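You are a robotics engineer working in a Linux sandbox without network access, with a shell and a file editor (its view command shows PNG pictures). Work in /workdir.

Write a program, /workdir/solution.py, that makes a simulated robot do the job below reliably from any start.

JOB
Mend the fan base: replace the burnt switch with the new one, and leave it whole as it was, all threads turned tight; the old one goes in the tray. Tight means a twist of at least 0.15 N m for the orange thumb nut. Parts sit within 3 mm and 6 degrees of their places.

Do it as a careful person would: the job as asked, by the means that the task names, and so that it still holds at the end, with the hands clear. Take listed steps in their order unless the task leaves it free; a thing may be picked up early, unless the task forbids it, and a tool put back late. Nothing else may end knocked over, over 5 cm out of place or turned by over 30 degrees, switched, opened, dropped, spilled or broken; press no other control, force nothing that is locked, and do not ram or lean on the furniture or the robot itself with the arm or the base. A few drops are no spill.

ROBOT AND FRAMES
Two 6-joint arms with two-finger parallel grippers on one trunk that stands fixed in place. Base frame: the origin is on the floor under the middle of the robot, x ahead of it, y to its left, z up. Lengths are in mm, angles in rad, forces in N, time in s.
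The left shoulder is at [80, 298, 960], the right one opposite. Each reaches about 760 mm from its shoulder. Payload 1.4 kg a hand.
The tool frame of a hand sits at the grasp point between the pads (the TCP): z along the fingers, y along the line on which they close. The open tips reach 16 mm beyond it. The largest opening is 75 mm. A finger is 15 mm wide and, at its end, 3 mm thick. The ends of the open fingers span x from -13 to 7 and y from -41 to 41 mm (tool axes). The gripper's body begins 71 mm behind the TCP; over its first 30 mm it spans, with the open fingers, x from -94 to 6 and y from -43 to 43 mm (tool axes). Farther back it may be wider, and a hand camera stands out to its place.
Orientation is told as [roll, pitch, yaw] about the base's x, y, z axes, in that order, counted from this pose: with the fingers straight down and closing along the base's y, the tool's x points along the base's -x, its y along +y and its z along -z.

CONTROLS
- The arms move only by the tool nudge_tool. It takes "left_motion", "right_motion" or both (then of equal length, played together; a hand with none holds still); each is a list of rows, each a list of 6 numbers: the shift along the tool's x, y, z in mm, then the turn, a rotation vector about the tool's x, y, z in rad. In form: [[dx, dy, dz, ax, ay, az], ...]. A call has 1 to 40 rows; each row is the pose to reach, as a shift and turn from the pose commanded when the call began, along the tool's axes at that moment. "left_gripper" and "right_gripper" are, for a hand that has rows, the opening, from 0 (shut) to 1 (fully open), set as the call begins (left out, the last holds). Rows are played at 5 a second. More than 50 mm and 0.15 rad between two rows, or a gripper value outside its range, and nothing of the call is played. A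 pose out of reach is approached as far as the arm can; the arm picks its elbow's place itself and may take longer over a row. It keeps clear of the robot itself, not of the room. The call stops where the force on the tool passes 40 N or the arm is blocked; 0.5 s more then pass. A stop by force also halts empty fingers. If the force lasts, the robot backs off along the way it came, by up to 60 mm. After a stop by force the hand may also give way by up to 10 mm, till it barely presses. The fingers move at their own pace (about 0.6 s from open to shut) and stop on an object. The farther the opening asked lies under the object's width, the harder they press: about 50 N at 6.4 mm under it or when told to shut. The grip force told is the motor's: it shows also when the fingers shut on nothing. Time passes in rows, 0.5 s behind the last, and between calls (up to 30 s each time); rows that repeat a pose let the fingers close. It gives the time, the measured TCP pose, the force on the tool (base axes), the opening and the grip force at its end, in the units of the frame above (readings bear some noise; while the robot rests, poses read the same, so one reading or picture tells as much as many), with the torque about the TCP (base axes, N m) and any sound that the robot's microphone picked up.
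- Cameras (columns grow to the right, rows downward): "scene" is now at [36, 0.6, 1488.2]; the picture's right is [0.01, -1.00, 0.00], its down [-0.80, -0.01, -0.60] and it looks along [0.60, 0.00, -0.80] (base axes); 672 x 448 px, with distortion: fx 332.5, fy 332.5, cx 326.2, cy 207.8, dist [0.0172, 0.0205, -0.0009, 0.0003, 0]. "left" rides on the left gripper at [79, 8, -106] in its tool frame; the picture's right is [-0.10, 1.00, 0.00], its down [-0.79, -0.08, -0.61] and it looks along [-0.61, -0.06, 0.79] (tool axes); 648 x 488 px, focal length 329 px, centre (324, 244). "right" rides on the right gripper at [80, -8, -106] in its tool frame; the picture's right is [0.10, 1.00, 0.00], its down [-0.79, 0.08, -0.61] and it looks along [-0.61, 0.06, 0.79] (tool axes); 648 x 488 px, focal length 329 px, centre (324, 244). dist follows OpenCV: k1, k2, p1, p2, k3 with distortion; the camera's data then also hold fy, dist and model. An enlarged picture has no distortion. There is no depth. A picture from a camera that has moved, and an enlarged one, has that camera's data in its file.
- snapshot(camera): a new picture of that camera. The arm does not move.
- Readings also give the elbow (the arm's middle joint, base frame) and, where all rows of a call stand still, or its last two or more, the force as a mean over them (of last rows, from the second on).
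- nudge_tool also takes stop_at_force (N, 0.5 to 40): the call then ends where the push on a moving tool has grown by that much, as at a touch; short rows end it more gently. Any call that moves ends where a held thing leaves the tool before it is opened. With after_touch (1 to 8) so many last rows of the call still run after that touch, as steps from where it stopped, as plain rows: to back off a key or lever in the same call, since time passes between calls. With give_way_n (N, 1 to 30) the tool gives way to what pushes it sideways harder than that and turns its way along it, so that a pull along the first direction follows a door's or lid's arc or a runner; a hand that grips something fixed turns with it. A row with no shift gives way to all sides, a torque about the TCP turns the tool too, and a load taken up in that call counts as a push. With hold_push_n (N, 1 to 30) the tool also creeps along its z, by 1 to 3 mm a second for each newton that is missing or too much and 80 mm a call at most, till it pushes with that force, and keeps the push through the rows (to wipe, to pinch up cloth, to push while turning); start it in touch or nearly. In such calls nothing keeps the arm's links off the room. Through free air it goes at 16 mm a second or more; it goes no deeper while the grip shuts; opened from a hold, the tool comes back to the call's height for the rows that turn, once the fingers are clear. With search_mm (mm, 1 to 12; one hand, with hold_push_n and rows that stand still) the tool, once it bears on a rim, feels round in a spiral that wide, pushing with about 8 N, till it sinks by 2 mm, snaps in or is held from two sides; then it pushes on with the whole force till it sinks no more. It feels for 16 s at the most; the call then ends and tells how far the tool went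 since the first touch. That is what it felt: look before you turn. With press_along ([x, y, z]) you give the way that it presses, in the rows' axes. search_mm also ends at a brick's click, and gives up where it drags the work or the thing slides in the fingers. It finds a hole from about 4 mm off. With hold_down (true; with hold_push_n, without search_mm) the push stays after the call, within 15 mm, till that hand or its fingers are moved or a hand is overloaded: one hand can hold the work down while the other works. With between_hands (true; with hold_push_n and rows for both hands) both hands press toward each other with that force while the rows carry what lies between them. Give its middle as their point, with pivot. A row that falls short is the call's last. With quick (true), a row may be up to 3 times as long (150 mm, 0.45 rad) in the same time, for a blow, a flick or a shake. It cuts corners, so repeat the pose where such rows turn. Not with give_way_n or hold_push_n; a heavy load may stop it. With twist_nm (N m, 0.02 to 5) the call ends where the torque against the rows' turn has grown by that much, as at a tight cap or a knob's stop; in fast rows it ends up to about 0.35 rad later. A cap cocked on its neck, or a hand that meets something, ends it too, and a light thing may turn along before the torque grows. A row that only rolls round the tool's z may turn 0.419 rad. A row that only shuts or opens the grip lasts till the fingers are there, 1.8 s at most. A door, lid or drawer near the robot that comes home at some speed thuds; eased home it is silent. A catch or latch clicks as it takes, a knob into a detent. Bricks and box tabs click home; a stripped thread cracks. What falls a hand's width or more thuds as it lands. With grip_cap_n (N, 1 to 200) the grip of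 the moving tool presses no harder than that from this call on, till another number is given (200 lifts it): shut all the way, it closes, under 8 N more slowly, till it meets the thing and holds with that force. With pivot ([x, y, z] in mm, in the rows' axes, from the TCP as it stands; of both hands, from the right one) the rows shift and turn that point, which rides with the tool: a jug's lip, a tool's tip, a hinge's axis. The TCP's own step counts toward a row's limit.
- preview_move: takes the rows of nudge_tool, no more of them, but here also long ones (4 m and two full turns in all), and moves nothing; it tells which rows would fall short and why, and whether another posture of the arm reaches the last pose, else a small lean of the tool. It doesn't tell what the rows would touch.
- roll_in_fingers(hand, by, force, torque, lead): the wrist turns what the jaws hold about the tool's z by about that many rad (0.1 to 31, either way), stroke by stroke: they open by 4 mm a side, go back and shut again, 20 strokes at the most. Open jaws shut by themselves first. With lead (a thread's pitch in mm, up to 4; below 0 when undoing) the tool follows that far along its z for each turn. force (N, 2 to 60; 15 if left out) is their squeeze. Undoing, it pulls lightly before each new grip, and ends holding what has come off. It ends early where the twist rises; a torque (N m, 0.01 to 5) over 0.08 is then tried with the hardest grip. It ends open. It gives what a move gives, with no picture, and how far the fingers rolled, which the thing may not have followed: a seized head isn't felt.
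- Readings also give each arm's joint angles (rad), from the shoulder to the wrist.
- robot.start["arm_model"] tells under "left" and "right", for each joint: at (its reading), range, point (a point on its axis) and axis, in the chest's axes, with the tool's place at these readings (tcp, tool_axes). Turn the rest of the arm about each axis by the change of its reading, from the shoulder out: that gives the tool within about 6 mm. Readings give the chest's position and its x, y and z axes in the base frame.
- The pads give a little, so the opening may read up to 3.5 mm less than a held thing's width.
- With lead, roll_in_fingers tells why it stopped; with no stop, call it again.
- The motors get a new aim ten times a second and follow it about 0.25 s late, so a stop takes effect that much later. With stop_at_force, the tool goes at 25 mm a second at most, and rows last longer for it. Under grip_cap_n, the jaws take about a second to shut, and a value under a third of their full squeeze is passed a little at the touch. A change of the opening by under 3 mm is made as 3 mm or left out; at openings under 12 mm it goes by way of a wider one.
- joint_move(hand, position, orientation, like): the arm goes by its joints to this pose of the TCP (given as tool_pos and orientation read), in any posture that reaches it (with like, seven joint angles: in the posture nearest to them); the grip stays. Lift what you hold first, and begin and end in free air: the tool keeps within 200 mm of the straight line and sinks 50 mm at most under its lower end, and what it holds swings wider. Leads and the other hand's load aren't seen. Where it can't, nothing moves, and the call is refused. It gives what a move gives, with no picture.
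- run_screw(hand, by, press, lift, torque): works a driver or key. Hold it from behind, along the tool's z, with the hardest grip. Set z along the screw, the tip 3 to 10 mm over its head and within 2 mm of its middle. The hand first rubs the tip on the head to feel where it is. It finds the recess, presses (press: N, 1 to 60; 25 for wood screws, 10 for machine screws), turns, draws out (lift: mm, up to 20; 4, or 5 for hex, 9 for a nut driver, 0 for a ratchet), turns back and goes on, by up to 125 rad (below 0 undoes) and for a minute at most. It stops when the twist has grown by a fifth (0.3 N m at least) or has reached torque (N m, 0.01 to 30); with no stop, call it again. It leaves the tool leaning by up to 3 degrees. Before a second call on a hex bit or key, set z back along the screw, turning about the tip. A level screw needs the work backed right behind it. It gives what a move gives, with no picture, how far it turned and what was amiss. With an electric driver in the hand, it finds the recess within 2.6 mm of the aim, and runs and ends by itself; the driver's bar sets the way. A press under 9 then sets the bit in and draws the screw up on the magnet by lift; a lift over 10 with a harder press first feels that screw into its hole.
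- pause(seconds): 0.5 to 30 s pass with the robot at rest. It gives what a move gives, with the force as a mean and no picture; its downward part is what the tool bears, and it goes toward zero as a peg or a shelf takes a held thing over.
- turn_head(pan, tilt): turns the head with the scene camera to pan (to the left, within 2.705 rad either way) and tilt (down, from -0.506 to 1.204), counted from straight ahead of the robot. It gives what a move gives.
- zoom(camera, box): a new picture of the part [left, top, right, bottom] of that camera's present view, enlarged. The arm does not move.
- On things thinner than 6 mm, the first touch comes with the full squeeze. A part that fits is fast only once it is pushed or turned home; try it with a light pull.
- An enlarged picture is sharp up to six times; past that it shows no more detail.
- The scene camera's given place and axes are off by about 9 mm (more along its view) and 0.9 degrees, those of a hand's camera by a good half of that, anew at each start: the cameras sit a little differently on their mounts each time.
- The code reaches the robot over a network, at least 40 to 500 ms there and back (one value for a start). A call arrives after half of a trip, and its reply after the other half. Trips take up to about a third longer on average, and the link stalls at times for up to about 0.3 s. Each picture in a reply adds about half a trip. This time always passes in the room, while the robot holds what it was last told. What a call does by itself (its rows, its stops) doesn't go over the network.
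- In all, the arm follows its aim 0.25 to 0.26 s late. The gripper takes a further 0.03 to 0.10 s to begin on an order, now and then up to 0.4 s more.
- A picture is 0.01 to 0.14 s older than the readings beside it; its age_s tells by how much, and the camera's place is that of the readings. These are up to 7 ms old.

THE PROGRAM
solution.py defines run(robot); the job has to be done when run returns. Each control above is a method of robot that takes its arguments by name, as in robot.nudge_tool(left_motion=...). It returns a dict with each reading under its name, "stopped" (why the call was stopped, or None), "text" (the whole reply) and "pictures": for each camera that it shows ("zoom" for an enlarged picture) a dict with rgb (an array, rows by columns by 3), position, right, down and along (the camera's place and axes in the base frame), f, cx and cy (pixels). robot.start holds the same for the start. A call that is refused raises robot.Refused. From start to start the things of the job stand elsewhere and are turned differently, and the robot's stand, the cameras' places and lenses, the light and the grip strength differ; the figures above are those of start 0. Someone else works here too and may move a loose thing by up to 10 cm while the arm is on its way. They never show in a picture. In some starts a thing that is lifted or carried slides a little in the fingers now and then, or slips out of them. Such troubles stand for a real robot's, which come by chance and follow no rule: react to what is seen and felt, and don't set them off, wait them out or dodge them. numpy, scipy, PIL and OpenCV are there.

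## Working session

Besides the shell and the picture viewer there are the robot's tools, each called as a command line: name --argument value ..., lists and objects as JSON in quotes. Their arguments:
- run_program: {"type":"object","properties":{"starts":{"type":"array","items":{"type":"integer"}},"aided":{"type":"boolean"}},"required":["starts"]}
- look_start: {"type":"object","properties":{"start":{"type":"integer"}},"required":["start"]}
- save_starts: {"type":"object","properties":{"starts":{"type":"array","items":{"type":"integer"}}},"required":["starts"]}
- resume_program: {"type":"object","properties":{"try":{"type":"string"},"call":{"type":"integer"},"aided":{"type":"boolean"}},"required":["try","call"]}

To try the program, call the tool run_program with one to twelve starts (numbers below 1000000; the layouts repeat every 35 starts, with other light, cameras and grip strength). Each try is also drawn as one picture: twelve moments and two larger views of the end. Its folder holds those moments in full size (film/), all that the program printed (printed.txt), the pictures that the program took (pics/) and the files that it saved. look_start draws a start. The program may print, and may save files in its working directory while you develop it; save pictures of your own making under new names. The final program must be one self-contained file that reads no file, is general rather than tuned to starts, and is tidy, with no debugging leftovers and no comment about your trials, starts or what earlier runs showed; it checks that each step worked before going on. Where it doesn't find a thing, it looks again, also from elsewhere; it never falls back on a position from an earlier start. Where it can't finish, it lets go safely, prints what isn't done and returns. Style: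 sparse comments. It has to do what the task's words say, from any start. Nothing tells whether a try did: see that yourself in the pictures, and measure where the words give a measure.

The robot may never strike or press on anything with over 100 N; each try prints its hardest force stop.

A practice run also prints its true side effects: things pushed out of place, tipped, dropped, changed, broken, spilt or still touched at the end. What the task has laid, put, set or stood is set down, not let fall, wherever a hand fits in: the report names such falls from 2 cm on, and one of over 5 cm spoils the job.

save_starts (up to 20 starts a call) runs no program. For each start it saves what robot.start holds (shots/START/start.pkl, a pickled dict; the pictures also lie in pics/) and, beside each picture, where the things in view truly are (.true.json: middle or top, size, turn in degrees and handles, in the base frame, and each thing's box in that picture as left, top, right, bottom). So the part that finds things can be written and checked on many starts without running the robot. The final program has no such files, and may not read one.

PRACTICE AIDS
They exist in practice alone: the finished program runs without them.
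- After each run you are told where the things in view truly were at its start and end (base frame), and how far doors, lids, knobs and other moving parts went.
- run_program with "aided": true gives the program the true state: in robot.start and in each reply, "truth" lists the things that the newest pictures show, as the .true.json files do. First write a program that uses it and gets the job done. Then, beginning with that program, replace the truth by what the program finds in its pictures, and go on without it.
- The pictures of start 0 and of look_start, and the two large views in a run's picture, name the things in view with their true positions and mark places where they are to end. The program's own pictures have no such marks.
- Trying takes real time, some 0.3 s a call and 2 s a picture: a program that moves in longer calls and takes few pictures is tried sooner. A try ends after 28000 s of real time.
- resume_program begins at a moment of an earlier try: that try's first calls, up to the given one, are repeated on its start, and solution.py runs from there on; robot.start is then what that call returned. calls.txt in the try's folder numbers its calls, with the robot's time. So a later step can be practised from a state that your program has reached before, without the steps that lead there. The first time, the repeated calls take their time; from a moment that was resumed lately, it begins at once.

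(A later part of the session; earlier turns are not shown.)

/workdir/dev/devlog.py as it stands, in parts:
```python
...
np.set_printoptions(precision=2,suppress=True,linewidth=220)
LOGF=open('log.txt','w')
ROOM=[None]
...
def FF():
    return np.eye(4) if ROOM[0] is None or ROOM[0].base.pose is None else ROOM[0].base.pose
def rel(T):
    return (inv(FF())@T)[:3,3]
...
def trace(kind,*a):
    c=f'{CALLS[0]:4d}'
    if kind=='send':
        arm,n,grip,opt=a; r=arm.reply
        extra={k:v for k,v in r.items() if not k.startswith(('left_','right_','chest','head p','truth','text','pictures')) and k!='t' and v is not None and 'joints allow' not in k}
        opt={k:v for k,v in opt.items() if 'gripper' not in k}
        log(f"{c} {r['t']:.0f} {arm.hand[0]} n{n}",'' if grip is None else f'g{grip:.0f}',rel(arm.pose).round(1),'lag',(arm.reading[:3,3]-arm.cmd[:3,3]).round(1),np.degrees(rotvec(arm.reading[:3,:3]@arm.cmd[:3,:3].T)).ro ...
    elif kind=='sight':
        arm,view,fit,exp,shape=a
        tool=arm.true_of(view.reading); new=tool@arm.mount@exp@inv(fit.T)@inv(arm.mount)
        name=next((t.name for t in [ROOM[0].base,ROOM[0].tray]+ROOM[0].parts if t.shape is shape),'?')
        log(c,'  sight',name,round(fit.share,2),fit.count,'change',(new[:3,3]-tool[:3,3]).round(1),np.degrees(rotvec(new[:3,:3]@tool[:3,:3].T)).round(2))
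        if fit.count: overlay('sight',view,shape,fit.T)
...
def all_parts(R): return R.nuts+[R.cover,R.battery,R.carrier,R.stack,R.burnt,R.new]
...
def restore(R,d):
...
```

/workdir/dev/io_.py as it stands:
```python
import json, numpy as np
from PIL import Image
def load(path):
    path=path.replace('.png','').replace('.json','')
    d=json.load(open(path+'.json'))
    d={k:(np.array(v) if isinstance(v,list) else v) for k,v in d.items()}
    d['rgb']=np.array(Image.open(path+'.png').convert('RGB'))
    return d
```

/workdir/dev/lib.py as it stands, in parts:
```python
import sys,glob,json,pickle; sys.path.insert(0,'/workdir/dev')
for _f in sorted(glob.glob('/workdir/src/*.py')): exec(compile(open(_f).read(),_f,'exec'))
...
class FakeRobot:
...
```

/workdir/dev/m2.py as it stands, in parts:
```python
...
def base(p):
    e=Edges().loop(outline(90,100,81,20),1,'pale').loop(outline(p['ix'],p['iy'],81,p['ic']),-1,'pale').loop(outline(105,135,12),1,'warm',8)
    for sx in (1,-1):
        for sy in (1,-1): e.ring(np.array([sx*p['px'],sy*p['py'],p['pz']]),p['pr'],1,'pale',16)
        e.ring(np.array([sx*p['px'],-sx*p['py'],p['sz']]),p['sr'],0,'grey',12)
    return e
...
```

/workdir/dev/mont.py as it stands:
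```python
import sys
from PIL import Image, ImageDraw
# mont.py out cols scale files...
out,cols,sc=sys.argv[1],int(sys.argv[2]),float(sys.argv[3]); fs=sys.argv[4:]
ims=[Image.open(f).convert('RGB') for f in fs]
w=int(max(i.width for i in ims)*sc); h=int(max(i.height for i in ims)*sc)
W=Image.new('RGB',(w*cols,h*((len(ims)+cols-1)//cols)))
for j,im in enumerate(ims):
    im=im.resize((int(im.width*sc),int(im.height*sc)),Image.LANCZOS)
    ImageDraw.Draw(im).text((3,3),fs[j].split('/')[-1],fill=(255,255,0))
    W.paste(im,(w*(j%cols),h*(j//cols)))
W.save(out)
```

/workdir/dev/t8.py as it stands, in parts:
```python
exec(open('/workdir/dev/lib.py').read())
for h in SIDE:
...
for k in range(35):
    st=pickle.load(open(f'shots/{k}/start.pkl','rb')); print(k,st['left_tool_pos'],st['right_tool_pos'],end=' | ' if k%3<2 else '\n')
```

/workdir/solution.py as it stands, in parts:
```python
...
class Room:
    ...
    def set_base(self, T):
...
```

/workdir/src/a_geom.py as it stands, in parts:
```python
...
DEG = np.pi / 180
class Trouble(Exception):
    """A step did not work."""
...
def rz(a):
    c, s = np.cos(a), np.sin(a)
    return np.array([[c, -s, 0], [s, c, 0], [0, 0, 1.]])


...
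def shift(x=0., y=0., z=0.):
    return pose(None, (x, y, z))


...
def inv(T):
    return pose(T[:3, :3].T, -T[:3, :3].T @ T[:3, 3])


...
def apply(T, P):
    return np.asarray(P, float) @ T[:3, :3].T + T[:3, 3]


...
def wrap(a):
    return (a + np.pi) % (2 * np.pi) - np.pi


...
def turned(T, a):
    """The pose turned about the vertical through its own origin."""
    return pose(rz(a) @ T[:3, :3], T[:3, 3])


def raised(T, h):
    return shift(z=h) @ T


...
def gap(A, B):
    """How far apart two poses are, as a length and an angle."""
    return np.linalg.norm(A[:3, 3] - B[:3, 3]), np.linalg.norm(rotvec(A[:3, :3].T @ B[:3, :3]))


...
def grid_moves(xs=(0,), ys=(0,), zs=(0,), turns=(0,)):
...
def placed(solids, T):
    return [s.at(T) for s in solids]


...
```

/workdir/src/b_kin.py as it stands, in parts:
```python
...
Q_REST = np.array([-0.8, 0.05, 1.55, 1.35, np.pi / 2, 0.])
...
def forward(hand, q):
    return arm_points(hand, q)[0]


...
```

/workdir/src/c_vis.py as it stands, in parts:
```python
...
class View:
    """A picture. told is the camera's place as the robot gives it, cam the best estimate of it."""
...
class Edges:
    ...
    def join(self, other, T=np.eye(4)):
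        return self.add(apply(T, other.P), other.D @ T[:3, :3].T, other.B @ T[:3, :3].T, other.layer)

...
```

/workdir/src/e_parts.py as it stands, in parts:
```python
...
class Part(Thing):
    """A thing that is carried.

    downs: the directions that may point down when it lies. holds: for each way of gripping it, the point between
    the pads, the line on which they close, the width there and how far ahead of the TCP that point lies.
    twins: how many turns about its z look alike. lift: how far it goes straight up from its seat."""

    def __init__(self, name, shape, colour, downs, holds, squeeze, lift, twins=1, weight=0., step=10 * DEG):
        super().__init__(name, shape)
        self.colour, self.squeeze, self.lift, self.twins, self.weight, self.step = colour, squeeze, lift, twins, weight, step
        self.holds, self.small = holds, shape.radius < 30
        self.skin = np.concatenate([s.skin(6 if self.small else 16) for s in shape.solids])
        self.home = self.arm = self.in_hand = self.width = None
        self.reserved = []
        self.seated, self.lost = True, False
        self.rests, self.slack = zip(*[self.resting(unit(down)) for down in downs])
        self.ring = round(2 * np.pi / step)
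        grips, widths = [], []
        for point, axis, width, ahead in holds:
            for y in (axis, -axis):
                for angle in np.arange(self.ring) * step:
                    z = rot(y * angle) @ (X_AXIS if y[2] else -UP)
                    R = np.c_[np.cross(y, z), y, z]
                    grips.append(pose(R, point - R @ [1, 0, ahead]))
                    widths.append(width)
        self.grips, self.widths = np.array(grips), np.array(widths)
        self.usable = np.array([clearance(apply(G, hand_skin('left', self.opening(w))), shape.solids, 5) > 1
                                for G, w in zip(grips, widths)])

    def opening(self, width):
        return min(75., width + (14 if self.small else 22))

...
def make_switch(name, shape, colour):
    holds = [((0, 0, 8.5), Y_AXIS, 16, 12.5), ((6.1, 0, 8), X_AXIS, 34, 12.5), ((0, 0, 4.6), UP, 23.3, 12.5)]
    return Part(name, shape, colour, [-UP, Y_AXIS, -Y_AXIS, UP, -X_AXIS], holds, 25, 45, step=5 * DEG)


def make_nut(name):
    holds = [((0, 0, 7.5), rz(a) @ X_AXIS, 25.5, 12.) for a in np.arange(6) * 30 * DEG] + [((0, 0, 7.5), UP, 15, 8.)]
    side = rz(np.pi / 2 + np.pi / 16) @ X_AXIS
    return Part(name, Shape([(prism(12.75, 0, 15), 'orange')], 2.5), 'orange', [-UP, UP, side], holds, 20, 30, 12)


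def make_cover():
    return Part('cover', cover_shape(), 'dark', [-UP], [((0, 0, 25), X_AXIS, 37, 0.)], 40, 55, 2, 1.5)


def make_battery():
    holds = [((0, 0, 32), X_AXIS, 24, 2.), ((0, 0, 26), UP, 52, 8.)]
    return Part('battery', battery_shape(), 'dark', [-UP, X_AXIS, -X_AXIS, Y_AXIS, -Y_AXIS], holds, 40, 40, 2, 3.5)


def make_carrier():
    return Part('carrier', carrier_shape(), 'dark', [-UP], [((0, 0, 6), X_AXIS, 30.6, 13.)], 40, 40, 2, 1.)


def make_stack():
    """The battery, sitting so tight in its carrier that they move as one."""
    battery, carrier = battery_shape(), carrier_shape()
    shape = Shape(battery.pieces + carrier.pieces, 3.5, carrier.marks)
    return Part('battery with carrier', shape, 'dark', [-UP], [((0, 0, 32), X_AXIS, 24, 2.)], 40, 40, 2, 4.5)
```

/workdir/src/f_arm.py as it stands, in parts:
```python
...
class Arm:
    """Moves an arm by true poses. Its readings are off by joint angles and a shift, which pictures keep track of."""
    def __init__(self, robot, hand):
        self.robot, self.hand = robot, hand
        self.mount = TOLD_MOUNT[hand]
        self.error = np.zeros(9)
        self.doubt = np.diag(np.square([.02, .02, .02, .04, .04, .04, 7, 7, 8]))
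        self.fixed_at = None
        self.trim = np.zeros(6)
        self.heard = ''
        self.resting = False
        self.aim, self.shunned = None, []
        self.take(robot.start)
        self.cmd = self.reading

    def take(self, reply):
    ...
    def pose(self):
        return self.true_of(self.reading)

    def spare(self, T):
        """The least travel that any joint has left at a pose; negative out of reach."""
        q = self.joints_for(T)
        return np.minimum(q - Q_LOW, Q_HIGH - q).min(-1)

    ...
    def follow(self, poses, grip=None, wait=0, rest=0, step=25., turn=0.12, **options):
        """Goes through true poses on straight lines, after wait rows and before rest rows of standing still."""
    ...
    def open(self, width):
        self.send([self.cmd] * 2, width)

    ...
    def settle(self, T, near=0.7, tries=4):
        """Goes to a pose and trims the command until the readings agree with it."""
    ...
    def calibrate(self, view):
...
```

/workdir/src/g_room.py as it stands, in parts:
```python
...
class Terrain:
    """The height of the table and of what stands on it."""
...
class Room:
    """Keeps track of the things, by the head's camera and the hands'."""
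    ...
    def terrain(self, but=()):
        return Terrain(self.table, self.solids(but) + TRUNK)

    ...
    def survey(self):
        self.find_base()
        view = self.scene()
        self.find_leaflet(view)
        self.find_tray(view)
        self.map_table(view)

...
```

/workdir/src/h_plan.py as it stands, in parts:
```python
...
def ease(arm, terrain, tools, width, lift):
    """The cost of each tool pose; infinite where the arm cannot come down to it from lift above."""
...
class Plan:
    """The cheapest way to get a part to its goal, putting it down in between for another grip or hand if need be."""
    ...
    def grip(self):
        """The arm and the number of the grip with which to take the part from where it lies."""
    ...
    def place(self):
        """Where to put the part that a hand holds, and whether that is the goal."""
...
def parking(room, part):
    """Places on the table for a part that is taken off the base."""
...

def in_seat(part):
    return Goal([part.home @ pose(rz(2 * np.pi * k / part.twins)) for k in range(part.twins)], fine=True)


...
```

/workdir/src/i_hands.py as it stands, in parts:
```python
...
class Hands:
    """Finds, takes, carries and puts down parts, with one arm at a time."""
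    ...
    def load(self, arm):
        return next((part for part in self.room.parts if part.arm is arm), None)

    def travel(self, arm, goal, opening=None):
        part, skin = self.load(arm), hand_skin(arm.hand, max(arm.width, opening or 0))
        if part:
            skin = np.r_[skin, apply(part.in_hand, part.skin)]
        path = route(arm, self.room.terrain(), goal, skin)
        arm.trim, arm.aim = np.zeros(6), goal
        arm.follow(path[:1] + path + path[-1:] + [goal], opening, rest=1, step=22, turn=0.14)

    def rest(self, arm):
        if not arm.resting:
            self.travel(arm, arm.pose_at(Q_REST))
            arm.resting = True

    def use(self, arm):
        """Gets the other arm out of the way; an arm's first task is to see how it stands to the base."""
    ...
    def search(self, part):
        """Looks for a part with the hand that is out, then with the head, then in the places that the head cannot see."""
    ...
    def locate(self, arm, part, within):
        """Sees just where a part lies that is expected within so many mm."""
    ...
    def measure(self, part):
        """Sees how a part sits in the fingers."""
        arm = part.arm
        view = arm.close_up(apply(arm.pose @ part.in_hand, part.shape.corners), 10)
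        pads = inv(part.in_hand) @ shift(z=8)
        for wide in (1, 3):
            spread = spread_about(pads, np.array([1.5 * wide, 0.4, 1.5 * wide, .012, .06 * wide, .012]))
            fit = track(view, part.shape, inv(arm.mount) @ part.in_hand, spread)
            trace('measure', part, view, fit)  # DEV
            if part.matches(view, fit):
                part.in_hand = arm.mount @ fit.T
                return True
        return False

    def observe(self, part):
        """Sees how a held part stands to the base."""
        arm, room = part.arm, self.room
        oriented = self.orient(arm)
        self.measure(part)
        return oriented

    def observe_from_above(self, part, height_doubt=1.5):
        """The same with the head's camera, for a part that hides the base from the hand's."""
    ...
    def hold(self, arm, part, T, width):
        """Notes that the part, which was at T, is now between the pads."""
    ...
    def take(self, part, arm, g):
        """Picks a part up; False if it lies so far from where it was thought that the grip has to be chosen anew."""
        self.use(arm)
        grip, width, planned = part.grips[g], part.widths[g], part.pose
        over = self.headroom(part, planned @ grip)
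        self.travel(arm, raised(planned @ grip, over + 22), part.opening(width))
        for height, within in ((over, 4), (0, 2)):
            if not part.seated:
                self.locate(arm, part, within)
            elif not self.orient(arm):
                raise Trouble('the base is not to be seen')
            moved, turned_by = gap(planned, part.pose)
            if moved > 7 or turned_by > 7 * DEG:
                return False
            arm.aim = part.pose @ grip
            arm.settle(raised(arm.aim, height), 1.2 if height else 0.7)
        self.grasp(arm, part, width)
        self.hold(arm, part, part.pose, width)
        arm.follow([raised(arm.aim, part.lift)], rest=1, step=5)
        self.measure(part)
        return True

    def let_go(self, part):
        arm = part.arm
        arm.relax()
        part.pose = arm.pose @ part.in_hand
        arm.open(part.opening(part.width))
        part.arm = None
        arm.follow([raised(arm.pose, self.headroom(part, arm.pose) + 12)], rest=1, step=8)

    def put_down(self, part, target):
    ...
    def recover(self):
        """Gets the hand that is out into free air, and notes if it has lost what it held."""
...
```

```bash
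cd /workdir; cat > src/j_job.py <<'E'


# ---------------------------------------------------------------- the job

PITCH, THREAD = 1., 6.


class Repair(Hands):
    """Takes the base apart, swaps the switches and puts it together again."""

    def insist(self, step, *things, tries=10):
        """Repeats a step until it reports that it is done."""
        reason = 'it did not come right'
        for _ in range(tries):
            try:
                if step(*things):
                    return
            except Trouble as trouble:
                reason = trouble
                trace('trouble', trouble)  # DEV
                self.recover()
        raise Trouble(reason)

    def carry(self, part, goal_for):
        """Gets a part into a hand, and gives the place to leave it at if that is its goal; else leaves it on the way."""
        if part.lost:
            self.search(part)
        plan = Plan(self.room, part, goal_for(self.room, part))
        if part.arm is None and not self.take(part, *plan.grip()):
            return None
        target, last = plan.place()
        trace('place', part.name, target, last)  # DEV
        if last:
            return target
        self.put_down(part, target)
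        return None

    def set_aside(self, part):
        target = self.carry(part, parking)
        if target is not None:
            self.put_down(part, target)
            part.reserved = []
        return target is not None

    # ------------------------------------------------------------ seating

    def align(self, part, home, height, near):
        """Brings a held part to that height over its seat."""
        arm = part.arm
        for _ in range(4):
            if not self.observe(part) or part is self.room.cover:
                self.observe_from_above(part)
            arm.aim = raised(home, height) @ inv(part.in_hand)
            miss = arm.miss(arm.aim)
            arm.settle(arm.aim, min(near, 0.6))
            if np.linalg.norm(miss[:2]) < near and abs(miss[2]) < 4 and np.linalg.norm(miss[3:]) < 1.5 * near * DEG:
                return

    def height(self, part, home):
        return (part.arm.pose @ part.in_hand)[2, 3] - home[2, 3]

    def enter(self, part, home, push):
        """Lowers a held part into its seat; if it lands on the edge, it is lifted a little and tried beside."""
        arm = part.arm
        self.travel(arm, raised(home, part.lift) @ inv(part.in_hand))
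        self.align(part, home, part.lift, 2.5)
        for aside in [(0, 0), (0, 0), (1, 0), (-1, 0), (0, 1), (0, -1)]:
            aim = home @ shift(*aside)
            self.align(part, aim, part.mouth + 3, 0.8)
            arm.sink(arm.aim, part.mouth + 16, push)
            trace('enter', part.name, inv(home) @ FF() @ arm.pose @ part.in_hand if 0 else arm.pose @ part.in_hand, self.height(part, home))  # DEV
            if self.height(part, home) < part.mouth - 2:
                return
            arm.follow([arm.aim], rest=1)
        raise Trouble(f'the {part.name} does not go into its seat')

    def put_back(self, part):
        home = self.carry(part, in_seat)
        if home is None:
            return False
        arm = part.arm
        self.enter(part, home, 5)
        arm.sink(arm.aim_now, 20, part.push)
        self.let_go(part)
        return self.check_seat(arm, part, home)

    def check_seat(self, arm, part, home):
        part.pose = home
        self.locate(arm, part, 2)
        off, turned_by = gap(part.pose, home)
        trace('seat', part.name, part.pose)  # DEV
        part.seated = off < 2.5 and turned_by < 5 * DEG
        if part.seated:
            part.pose = home
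        return part.seated

    # ------------------------------------------------------------ thumb nuts

    def turn(self, arm, stroke, height, **options):
        arm.follow(raised(stroke, height), turn=0.15, **options)

    def is_free(self, arm, T):
        """Pulls lightly at a nut; if it holds, the hand goes back."""
        for pull in (4, 8):
            arm.follow([raised(T, pull)], rest=1)
            if arm.force[2] < -5:
                arm.follow([T])
                return False
        return True

    def undo(self, nut):
        arm, stroke = stroke_for(self.room, nut)
        width, sweep = nut.widths[0], (len(stroke) - 1) * gap(stroke[0], stroke[1])[1] / (2 * np.pi)
        self.use(arm)
        self.travel(arm, raised(stroke[-1], 25), nut.opening(width))
        self.orient(arm)
        self.turn(arm, stroke[::-1], 25, rest=1)
        if not self.orient(arm):
            raise Trouble('the base is not to be seen')
        arm.settle(raised(stroke[0], PITCH * min(nut.turns, THREAD)))
        while nut.turns < 2 * THREAD:
            self.grasp(arm, nut, width, 20 if nut.turns else 40)
            nut.turns += sweep
            height = PITCH * min(nut.turns, THREAD)
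            self.turn(arm, stroke, height)
            if nut.turns > THREAD - 2 and self.is_free(arm, raised(stroke[-1], height)):
                self.hold(arm, nut, arm.pose @ inv(stroke[-1]) @ turned(nut.home, 2 * np.pi * sweep), width)
                arm.follow([raised(stroke[-1], nut.lift)], rest=1, step=8)
                self.measure(nut)
                return
            arm.open(nut.opening(width))
            self.turn(arm, stroke[::-1], height)
        nut.turns = 0.
        raise Trouble(f'the {nut.name} does not come off')

    def take_off(self, nut):
        if nut.seated:
            self.undo(nut)
        return self.set_aside(nut)

    # ------------------------------------------------------------ all of it

    def get_ready(self):
        room = self.room
        for arm in room.arms:
            arm.calibrate(View(room.robot.start['pictures'][arm.hand]))
        for arm in sorted(room.arms, key=lambda arm: arm.pose[2, 3]):
            self.rest(arm)
        room.survey()
        self.search(room.new)
        for part in (room.cover, room.stack):
            goal = parking(room, part)
            costs = Plan(room, part, goal).costs(goal.poses).min((1, 2)) + goal.costs
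            part.reserved = placed(part.shape.solids, goal.poses[costs.argmin()])
        return True

    def discard(self, part):
        target = self.carry(part, in_tray)
        if target is not None:
            self.put_down(part, target)
        return target is not None

    def steps(self):
        room = self.room
        return [(self.get_ready,), (self.take_off, room.nuts[0]), (self.take_off, room.nuts[1]), (self.set_aside, room.cover),
                (self.set_aside, room.stack), (self.discard, room.burnt), (self.put_back, room.new), (self.put_back, room.stack),
                (self.put_back, room.cover)]
E
python3 - <<'E'
def sub(path,a,b,n=1):
    s=open('/workdir/'+path).read(); assert s.count(a)>=1,(path,a); open('/workdir/'+path,'w').write(s.replace(a,b) if n==0 else s.replace(a,b,n))
sub('src/h_plan.py','def in_seat(part):','def in_seat(room, part):')
sub('src/j_job.py',"inv(home) @ FF() @ arm.pose @ part.in_hand if 0 else arm.pose @ part.in_hand","arm.pose @ part.in_hand")
sub('src/j_job.py',"            arm.sink(arm.aim, part.mouth + 16, push)\n","            pressed = arm.sink(arm.aim, part.mouth + 16, push)\n")
sub('src/j_job.py',"""part.mouth - 2:
                return
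""","""part.mouth - 2:
                return pressed
""")
sub('src/j_job.py',"""        self.enter(part, home, 5)
        arm.sink(arm.aim_now, 20, part.push)
""","""        arm.sink(self.enter(part, home, 5), 20, part.push)
""")
sub('src/e_parts.py',"squeeze, lift, twins=1, weight=0., step=10 * DEG):","squeeze, lift, mouth, push, twins=1, step=10 * DEG):")
sub('src/e_parts.py',"self.colour, self.squeeze, self.lift, self.twins, self.weight, self.step = colour, squeeze, lift, twins, weight, step","self.colour, self.twins, self.step = colour, twins, step\n        self.squeeze, self.lift, self.mouth, self.push = squeeze, lift, mouth, push")
sub('src/e_parts.py',"lift: how far it goes straight up from its seat.","lift: how far it goes straight up from its seat.\n    mouth: how high it stands when it just misses its seat. push: the force that seats it.")
sub('src/e_parts.py',"holds, 25, 45, step","holds, 30, 45, 7.1, 28, step")
sub('src/e_parts.py',"holds, 20, 30, 12)","holds, 20, 30, 8.7, 4, 12)")
sub('src/e_parts.py',"40, 55, 2, 1.5)","40, 55, 12.7, 8, 2)")
sub('src/e_parts.py',"holds, 40, 40, 2, 3.5)","holds, 40, 40, 11, 25, 2)")
sub('src/e_parts.py',"13.)], 40, 40, 2, 1.)","13.)], 40, 40, 6, 8, 2)")
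sub('src/e_parts.py',"2.)], 40, 40, 2, 4.5)","2.)], 40, 40, 6, 8, 2)")
sub('src/e_parts.py',"        self.seated, self.lost = True, False\n","        self.seated, self.lost, self.turns = True, False, 0.\n")
sub('src/f_arm.py',"[.02, .02, .02, .04, .04, .04, 7, 7, 8]","[.02, .02, .02, .04, .04, .04, 8, 8, 11]")
E
cat > dev/mock.py <<'E'
exec(open('/workdir/dev/lib.py').read())
import time,io,os
src=open('/workdir/dev/devlog.py').read().replace("open('log.txt','w')","io.StringIO()")
exec(src)
DRAW=False
VERB=len(sys.argv)>1 and sys.argv[1]=='v'
notes=[]
def trace(kind,*a):
    if kind=='plan':
        plan,ai,g,cost=a; T=plan.part.pose@plan.part.grips[g]
        notes.append(f"{plan.part.name.split()[0][:4]}:{plan.arms[ai].hand[0]}{np.degrees(np.arcsin(-T[2,0])):.0f}({cost:.1f})")
    elif kind=='place': notes.append(f">{rel(a[1])[0]:.0f},{rel(a[1])[1]:.0f}"+('' if a[2] else '*'))
    elif kind=='trouble': notes.append(f'!!{a[0]}')
def send(s,commands,grip=None,**o):
    s.resting=False; s.cmd=s.reading=commands[-1]; s.rowsum=getattr(s,'rowsum',0)+len(commands)
    if grip is not None: s.width=grip
Arm.send=send
def sink(s,T,depth,push,**k):
    p=next(p for p in ROOM[0].parts if p.arm is s); s.force=np.array([0,0,push+.1])
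    d=8 if depth==30 else max((s.pose@p.in_hand)[2,3]-p.home[2,3],0)
    s.follow([raised(s.pose,-d)]); return s.pose
Arm.sink=sink
Arm.relax=lambda s,*a:None
def orient(s,arm,view=None): arm.fixed_at=arm.pose; return True
Hands.orient=orient
Hands.locate=lambda s,*a:None
Hands.measure=lambda s,*a:True
Hands.observe_from_above=lambda s,*a:True
def grasp(s,arm,part,width,force=None): arm.width=width
Hands.grasp=grasp
Repair.is_free=lambda s,*a:True
_sf=stroke_for
def stroke_for(room,nut):
    a,st=_sf(room,nut); notes.append(f"{nut.name[:3]}:{a.hand[0]}{np.degrees(np.arcsin(-st[0][2,0])):.0f}/{8*(len(st)-1)}"); return a,st
def truth_of(k):
    tr={}
    for f in glob.glob(f'shots/{k}/pics/*.true.json'):
        d=json.load(open(f)); d=d if isinstance(d,list) else d.get('things',d)
        for t in d: tr[t['name']]=t
    return tr
def room_of(k):
    R=ROOM[0]=Room(FakeRobot(pickle.load(open(f'shots/{k}/start.pkl','rb'))))
    fs=sorted(glob.glob(f'runs/*_start{k}/state1.pkl'))
    if not fs: return None
    restore(R,pickle.load(open(fs[-1],'rb')))
    for p in all_parts(R): p.turns=0.; p.reserved=[]
    for A in R.arms:
        A.error[:6]=0; A.error[6:]=A.error[6:]*0; A.cmd=A.reading=forward(A.hand,Q_REST); A.resting=True; A.trim=np.zeros(6)
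    return R
if __name__=='__main__':
  for k in [int(x) for x in sys.argv[1:] if x.isdigit()] or range(35):
    R=room_of(k)
    if R is None: continue
    J=Repair(R); notes.clear(); t0=time.time()
    J.search=lambda p:None; R.survey=lambda:None
    for A in R.arms: A.calibrate=lambda v:None
    try:
        for step in J.steps(): J.insist(*step,tries=6)
    except Trouble as e: notes.append(f'FAILED {e}')
    print(k,R.base.pose[:2,3].round(),' '.join(notes),f'{time.time()-t0:.0f}s')
E
python3 dev/mock.py
```

```text
0 [521. 155.] nea:l30/176 >-171,147 far:l30/40 >-173,-77 cove:l-10(1.6) >-57,306 batt:l-0(1.5) >-172,35 burn:l35(1.6) >13,-249 new:r10(8.1) >-42,-395* new:r50(4.8) >-177,-146* new:l-0(0.2) >0,-4 batt:l-0(0.1) >0,0 cove:l-10(0.2) >0,0 10s
1 [473. 145.] nea:l30/144 >-173,44 far:l20/80 >101,202 cove:l-0(1.6) >-10,315 batt:l-0(1.6) >-155,204 burn:l25(0.7) >-9,-230 new:l25(8.0) >-174,-28* new:r50(4.7) >-180,-167* new:l5(0.2) >0,-4 batt:l-0(0.1) >0,0 cove:l0(0.1) >0,0 9s
2 [483. 155.] nea:l30/176 >-153,176 far:l20/72 >-166,-48 cove:l-0(1.5) >-42,305 batt:l-0(1.6) >-168,63 burn:l30(1.3) >20,-263 new:l45(4.9) >-161,-149* new:l5(0.2) >0,-4 batt:l-0(0.1) >0,0 cove:l-0(0.1) >0,0 7s
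3 [473. 196.] nea:l20/192 >-172,-9 far:l10/104 >67,216 cove:l-0(1.5) >-77,296 batt:l-0(1.7) >-173,103 burn:l20(0.6) >22,-233 new:l-0(inf) !!no hand can take the new switch to its place new:l-0(inf) !!no hand can take the new switch to its place new:l-0(inf) !!no hand can take the new switch to its place new:l-0(inf) !!no hand can take the new switch to its place new:l-0(inf) !!no hand can take the new switch to its place new:l-0(inf) !!no hand can take the new switch to its place FAILED no hand can take the new switch to its place 17s
4 [384. 148.] nea:l30/184 >77,200 far:l-0/120 >-148,-55 cove:l-0(1.5) >-50,281 batt:l-0(2.0) >15,456 burn:r25(0.7) >94,-300 new:r0(8.1) >-16,-300* new:r-35(4.8) >-25,-221* new:l0(0.3) >0,-4 batt:l-0(0.0) >0,0 cove:l-0(0.0) >0,0 10s
5 [ 422. -124.] nea:r-0/96 >-171,-70 far:r-10/112 >236,-318 cove:r50(4.4) >-93,281 batt:r-0(1.5) >-172,43 burn:r5(0.1) >29,-240 new:l0(inf) !!no hand can take the new switch to its place new:l0(inf) !!no hand can take the new switch to its place new:l0(inf) !!no hand can take the new switch to its place new:l0(inf) !!no hand can take the new switch to its place new:l0(inf) !!no hand can take the new switch to its place new:l0(inf) !!no hand can take the new switch to its place FAILED no hand can take the new switch to its place 14s
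6 [527. 150.] nea:l30/176 >-164,101 far:l30/40 >-164,37 cove:l-0(1.6) >-54,310 batt:l-0(2.4) >-136,485 burn:l35(1.6) >22,-229 new:l17(inf) !!no hand can take the new switch to its place new:l17(inf) !!no hand can take the new switch to its place new:l17(inf) !!no hand can take the new switch to its place new:l17(inf) !!no hand can take the new switch to its place new:l17(inf) !!no hand can take the new switch to its place new:l17(inf) !!no hand can take the new switch to its place FAILED no hand can take the new switch to its place 16s
7 [464. 159.] nea:l30/176 >-163,64 far:l20/80 >111,219 cove:l-0(1.5) >-64,302 batt:l-0(1.7) >-165,-48 burn:l20(0.5) >-10,-232 new:l0(inf) !!no hand can take the new switch to its place new:l0(inf) !!no hand can take the new switch to its place new:l0(inf) !!no hand can take the new switch to its place new:l0(inf) !!no hand can take the new switch to its place new:l0(inf) !!no hand can take the new switch to its place new:l0(inf) !!no hand can take the new switch to its place FAILED no hand can take the new switch to its place 14s
8 [535. 146.] nea:l20/192 >-156,185 far:l30/40 >-171,-135 cove:l-10(1.8) >-28,314 batt:l-0(2.2) >-172,265 burn:l40(3.2) >55,-196 new:l-35(4.5) >-170,3* new:l5(0.2) >-0,-4 batt:l0(0.2) >0,0 cove:l-10(0.3) >0,0 7s
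9 [474. 185.] nea:l30/136 >-161,177 far:l20/88 >-11,-205 cove:l-0(1.6) >-67,290 batt:l-0(2.3) >-133,450 burn:l40(2.2) >84,-295 new:l-10(7.9) >-167,-68* new:l50(4.4) >-167,-114* new:l5(0.2) >0,-4 batt:l-0(0.1) >0,0 cove:l0(0.1) >0,0 8s
10 [524. 105.] nea:l30/184 >-30,179 far:l30/40 >82,210 cove:l-10(1.8) >-29,339 batt:l-0(1.7) >-158,196 burn:l40(2.1) >2,-235 new:r0(7.7) >-178,-84* new:r50(4.5) >-180,-97* new:l-0(0.3) >0,-4 batt:l-0(0.2) >0,0 cove:l-10(0.3) >0,0 8s
11 [ 451. -165.] nea:r-0/88 >-174,144 far:r-0/96 >186,-130 cove:r10(2.5) >241,-345 batt:r-0(1.9) >-175,53 burn:r5(0.1) >31,-218 new:r5(8.4) >-169,-55* new:r-30(5.0) >190,-203* new:r5(0.1) >0,-4 batt:r-0(0.1) >0,0 cove:r10(0.1) >0,0 7s
```

```bash
cd /workdir; cat > dev/t8.py <<'E'
sys_argv=[]
exec(open('/workdir/dev/mock.py').read().split("if __name__")[0])
for k in range(35):
    tr=truth_of(k); c=tr['black base cover']; F=pose(rz((c['yaw']+90)*DEG),c['centre'][:2]+[740])
    f=lambda n:(apply(inv(F),tr[n]['centre']).round().astype(int).tolist(),int(wrap((tr[n]['yaw']-c['yaw']-90)*DEG)/DEG),tr[n].get('tilt')) if n in tr else None
    print(k,c['centre'][:2],'sw',f('new switch'),'tray',f('tray') and f('tray')[0][:2])
R=room_of(0)
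for A in R.arms[:1]:
  for nut in R.nuts[1:]:
    ter=R.terrain([nut]); flat=Terrain(R.table,[])
    for g in range(-4,7):
        tools=nut.home@grid_moves(turns=np.arange(72)*5*DEG)@nut.grips[g]
        a=ease(A,flat,tools,39.5,25); b=ease(A,ter,tools,39.5,25); c=A.spare(tools)
        print(f'{np.degrees(np.arcsin(-tools[0][2,0])):4.0f}',''.join('#' if np.isfinite(y) else 't' if np.isfinite(x) else 'h' if z>0 else '.' for x,y,z in zip(a,b,c)),np.degrees(np.arctan2(-tools[0][1,0],-tools[0][0,0])).round())
E
python3 dev/t8.py
```

```text
0 [530.0, 150.0] sw ([-4, -345, 8], 176, 90) tray [20, -254]
1 [480.0, 150.0] sw ([-143, -99, 8], 20, 90) tray [-2, -232]
2 [480.0, 150.0] sw ([-134, -327, 8], -168, 90) tray [26, -268]
3 [480.0, 200.0] sw ([-82, -143, 12], 0, 118) tray [30, -236]
4 [380.0, 150.0] sw ([-5, -179, 8], 50, 90) tray [90, -300]
5 [410.0, -127.0] sw ([-51, -256, 8], -102, 90) tray [31, -246]
6 [530.0, 150.0] sw ([-86, -147, 13], 109, 90) tray [29, -233]
7 [480.0, 150.0] sw None tray [-3, -235]
8 [530.0, 150.0] sw ([-194, 14, 8], -180, 90) tray [76, -217]
9 [480.0, 200.0] sw ([-141, -8, 8], 132, 90) tray [90, -300]
10 [530.0, 100.0] sw ([-190, -91, 8], 88, 90) tray [9, -239]
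11 [445.0, -163.0] sw ([-168, -144, 8], -79, 90) tray [28, -212]
12 [480.0, 200.0] sw ([-21, -381, 8], 168, 90) tray [39, -233]
13 [530.0, 150.0] sw ([-159, -414, 8], -132, 90) tray [-3, -258]
14 [530.0, 150.0] sw ([-157, 30, 8], 17, 90) tray [81, -203]
15 [380.0, 100.0] sw ([-168, -5, 8], 142, 90) tray [-18, -281]
16 [375.0, -163.0] sw ([14, -180, 8], -180, 90) tray [89, -300]
17 [430.0, 100.0] sw ([-119, -356, 13], -2, 90) tray [42, -212]
18 [480.0, 50.0] sw ([91, -183, 8], -83, 90) tray [90, -300]
19 [410.0, -127.0] sw ([-45, -180, 8], -132, 90) tray [64, -210]
20 [480.0, 50.0] sw ([-175, -219, 8], -36, 90) tray [17, -229]
21 [530.0, 250.0] sw ([-49, -260, 8], 121, 90) tray [90, -300]
22 [430.0, 100.0] sw ([-148, -47, 8], 132, 90) tray [31, -246]
23 [445.0, -163.0] sw ([-185, -146, 8], -144, 90) tray [2, -241]
24 [380.0, 150.0] sw ([-151, -114, 8], 0, 90) tray [30, -242]
25 [530.0, 200.0] sw ([-155, -42, 8], 130, 90) tray [7, -277]
26 [410.0, -127.0] sw ([-169, -69, 8], -127, 90) tray [91, -300]
27 [480.0, 250.0] sw ([-67, -385, 8], -104, 90) tray [90, -300]
28 [480.0, 200.0] sw ([-50, -176, 8], -48, 90) tray [57, -214]
29 [430.0, 100.0] sw ([90, -193, 8], -45, 90) tray [90, -300]
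30 [430.0, 100.0] sw ([82, -192, 8], -77, 90) tray [90, -300]
31 [530.0, 150.0] sw ([-147, -113, 8], -59, 90) tray [5, -268]
32 [530.0, 200.0] sw ([-181, -36, 8], 152, 90) tray [15, -202]
33 [430.0, 150.0] sw ([-170, -335, 8], 6, 90) tray [-20, -258]
34 [530.0, 200.0] sw ([-151, 12, 8], 150, 90) tray [65, -201]
  -0 ................................................ttttttttt............ttt 131.0
  -0 tt................................................ttttttttt............t 121.0
  -0 .ttt................................................ttttttttt........... 111.0
  -0 ...ttt................................................ttttttttt......... 101.0
  -0 ........................................................................ -89.0
 -10 ........................................................................ -89.0
 -20 .....................................ht......................#h......... -89.0
 -30 ....................................htt......................tth........ -89.0
 -40 ....................................ttt......................ttt........ -89.0
 -50 ....................................tt.......................ttt........ -89.0
 -60 ....................................tt........................tt........ -89.0
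```

```bash
cd /workdir; cat > dev/t8.py <<'E'
exec(open('/workdir/dev/mock.py').read().split("if __name__")[0])
R=room_of(0)
for y in (150,100,250):
 R.set_base(shift(530,y,740)); print(y)
 for A in R.arms[:1]:
  for nut in R.nuts[1:]:
    ter=R.terrain([nut]); flat=Terrain(R.table,[])
    for g in range(-6,4):
        tools=nut.home@grid_moves(turns=np.arange(72)*5*DEG)@nut.grips[g%36]
        a=ease(A,flat,tools,39.5,25); b=ease(A,ter,tools,39.5,25); c=A.spare(tools)
        print(f'{np.degrees(np.arcsin(-tools[0][2,0])):4.0f}',''.join('#' if np.isfinite(y) else 't' if np.isfinite(x) else 'h' if z>0 else '.' for x,y,z in zip(a,b,c)),np.degrees(np.arctan2(-tools[0][1,0],-tools[0][0,0])).round())
E
python3 dev/t8.py; grep -n "lean\|yaw" runs/009_start4/solution.py | tail -12 | cut -c1-200
```

```text
150
  60 ttttttttttttttttttttttttttt#............................................ -90.0
  50 .tttttttttttttttttttttttttt............................................. -90.0
  40 ..tttttttttt####tttttttttt.............................................. -90.0
  30 ....htt#t###########ttth................................................ -90.0
  20 ........................................................................ -90.0
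  10 ........................................................................ -90.0
  -0 ........................................................................ -90.0
 -10 ........................................................................ -90.0
 -20 ......................................t......................#.......... -90.0
 -30 .....................................tt......................#t......... -90.0
100
  60 tttttttttttttttttttttttttt.............................................. -90.0
  50 .tttttttttttttttttttttttt............................................... -90.0
  40 ...ttttttttt####ttttttth................................................ -90.0
  30 .......hh########hh..................................................... -90.0
  20 ........................................................................ -90.0
  10 ........................................................................ -90.0
  -0 ........................................................................ -90.0
 -10 ........................................................................ -90.0
 -20 ........................................................................ -90.0
 -30 .....................................h......................#........... -90.0
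250
  60 .tttttttttttttttttttttttttt####......................................... -90.0
  50 .ttttttttttttttttttttttttttt###......................................... -90.0
  40 .htttttttttt####tttttttttttt##h......................................... -90.0
  30 ..htttt#t###########ttttttttth.......................................... -90.0
  20 ......hh################hh.............................................. -90.0
  10 ........................................................................ -90.0
  -0 ........................................................................ -90.0
 -10 ......................................ht........................#h...... -90.0
 -20 .....................................httt......................##th..... -90.0
 -30 .....................................tttt......................tttt..... -90.0
556:            if np.linalg.norm(miss) < near and np.linalg.norm(lean) < 0.8 * DEG:
558:            R = rot(0.7 * lean) @ self.cmd[:3, :3]
627:    log('   truth',[(t['name'],t.get('centre'),t['size'],t['yaw'],t.get('tilt'),t.get('foot_top_z')) for t in r.get('truth',[]) if name in t['name']])
637:def nutpose(F,n,yaw,lean,dz=0,z0=86):
638:    R=tool_axes(yaw,lean); G=np.array([1,0,9.])
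639:    zz=z0+7*np.cos(lean)+5.5*np.sin(lean)+dz
648:    for n,lean,y0,y1,park in (((-56,68),20*DEG,-60,60,(-150,150)),((56,-68),25*DEG,-110,-20,(-150,100))):
649:        T=nutpose(F,n,y0*DEG,lean,25); A.follow([shift(z=50)@T,T],grip=40,rest=2); look()
650:        T=nutpose(F,n,y0*DEG,lean); A.follow([T],rest=1); look(); A.settle(T)
656:            A.follow([nutpose(F,n,y*DEG,lean,dz) for y in np.linspace(y0,y1,16)[1:]],turn=0.149,rest=1)
663:            A.follow([nutpose(F,n,y*DEG,lean,turned/360) for y in np.linspace(y1,y0,16)[1:]],grip=40,wait=3,turn=0.149,rest=1)
666:        T=nutpose(F,park,y1*DEG,lean,-80+1)
```

```bash
cd /workdir; python3 dev/mont.py dev/a.png 2 0.9 runs/016_start5/pics/007_scene.png runs/016_start5/ov/0009_rec.jpg runs/016_start7/ov/0012_sight.jpg runs/016_start7/ov/0013_rec.jpg runs/016_start6/ov/0009_rec.jpg runs/016_start3/ov/0009_rec.jpg
```

```text
Traceback (most recent call last):
  File "/workdir/dev/mont.py", line 5, in <module>
    ims=[Image.open(f).convert('RGB') for f in fs]
         ~~~~~~~~~~^^^
FileNotFoundError: [Errno 2] No such file or directory: 'runs/016_start5/pics/007_scene.png'
```

View /workdir/dev/a.png

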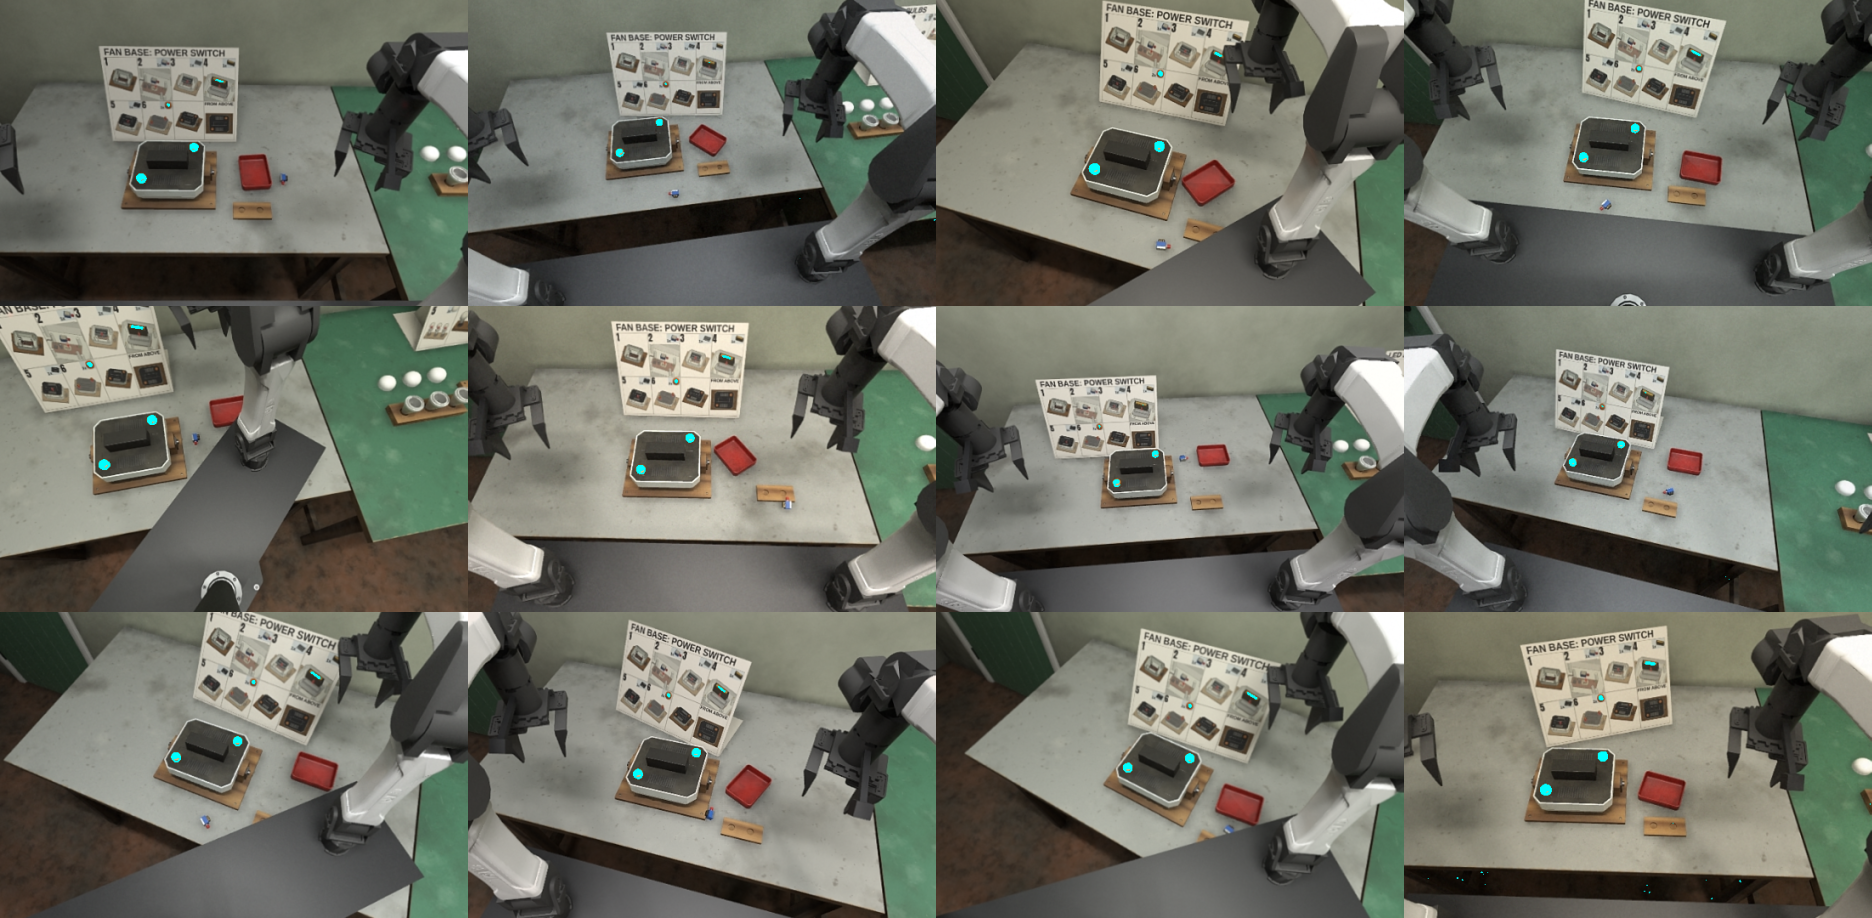

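```bash
cd /workdir; ls runs/016_start5/pics | tr '\n' ' '; python3 dev/mont.py dev/a.png 3 0.8 $(ls runs/016_start5/pics/*_scene.png | tail -1) runs/016_start5/ov/0009_rec.jpg runs/016_start7/ov/0012_sight.jpg runs/016_start7/ov/0013_rec.jpg runs/016_start6/ov/0009_rec.jpg runs/016_start3/ov/0009_rec.jpg && echo ok
```

```text
000_left.json 000_left.png 000_right.json 000_right.png 000_scene.json 000_scene.png 004_scene.json 004_scene.png 006_scene.json 006_scene.png 007_zoom.json 007_zoom.png 008_scene.json 008_scene.png 009_scene.json 009_scene.png 010_zoom.json 010_zoom.png 013_left.json 013_left.png 018_right.json 018_right.png ok
```

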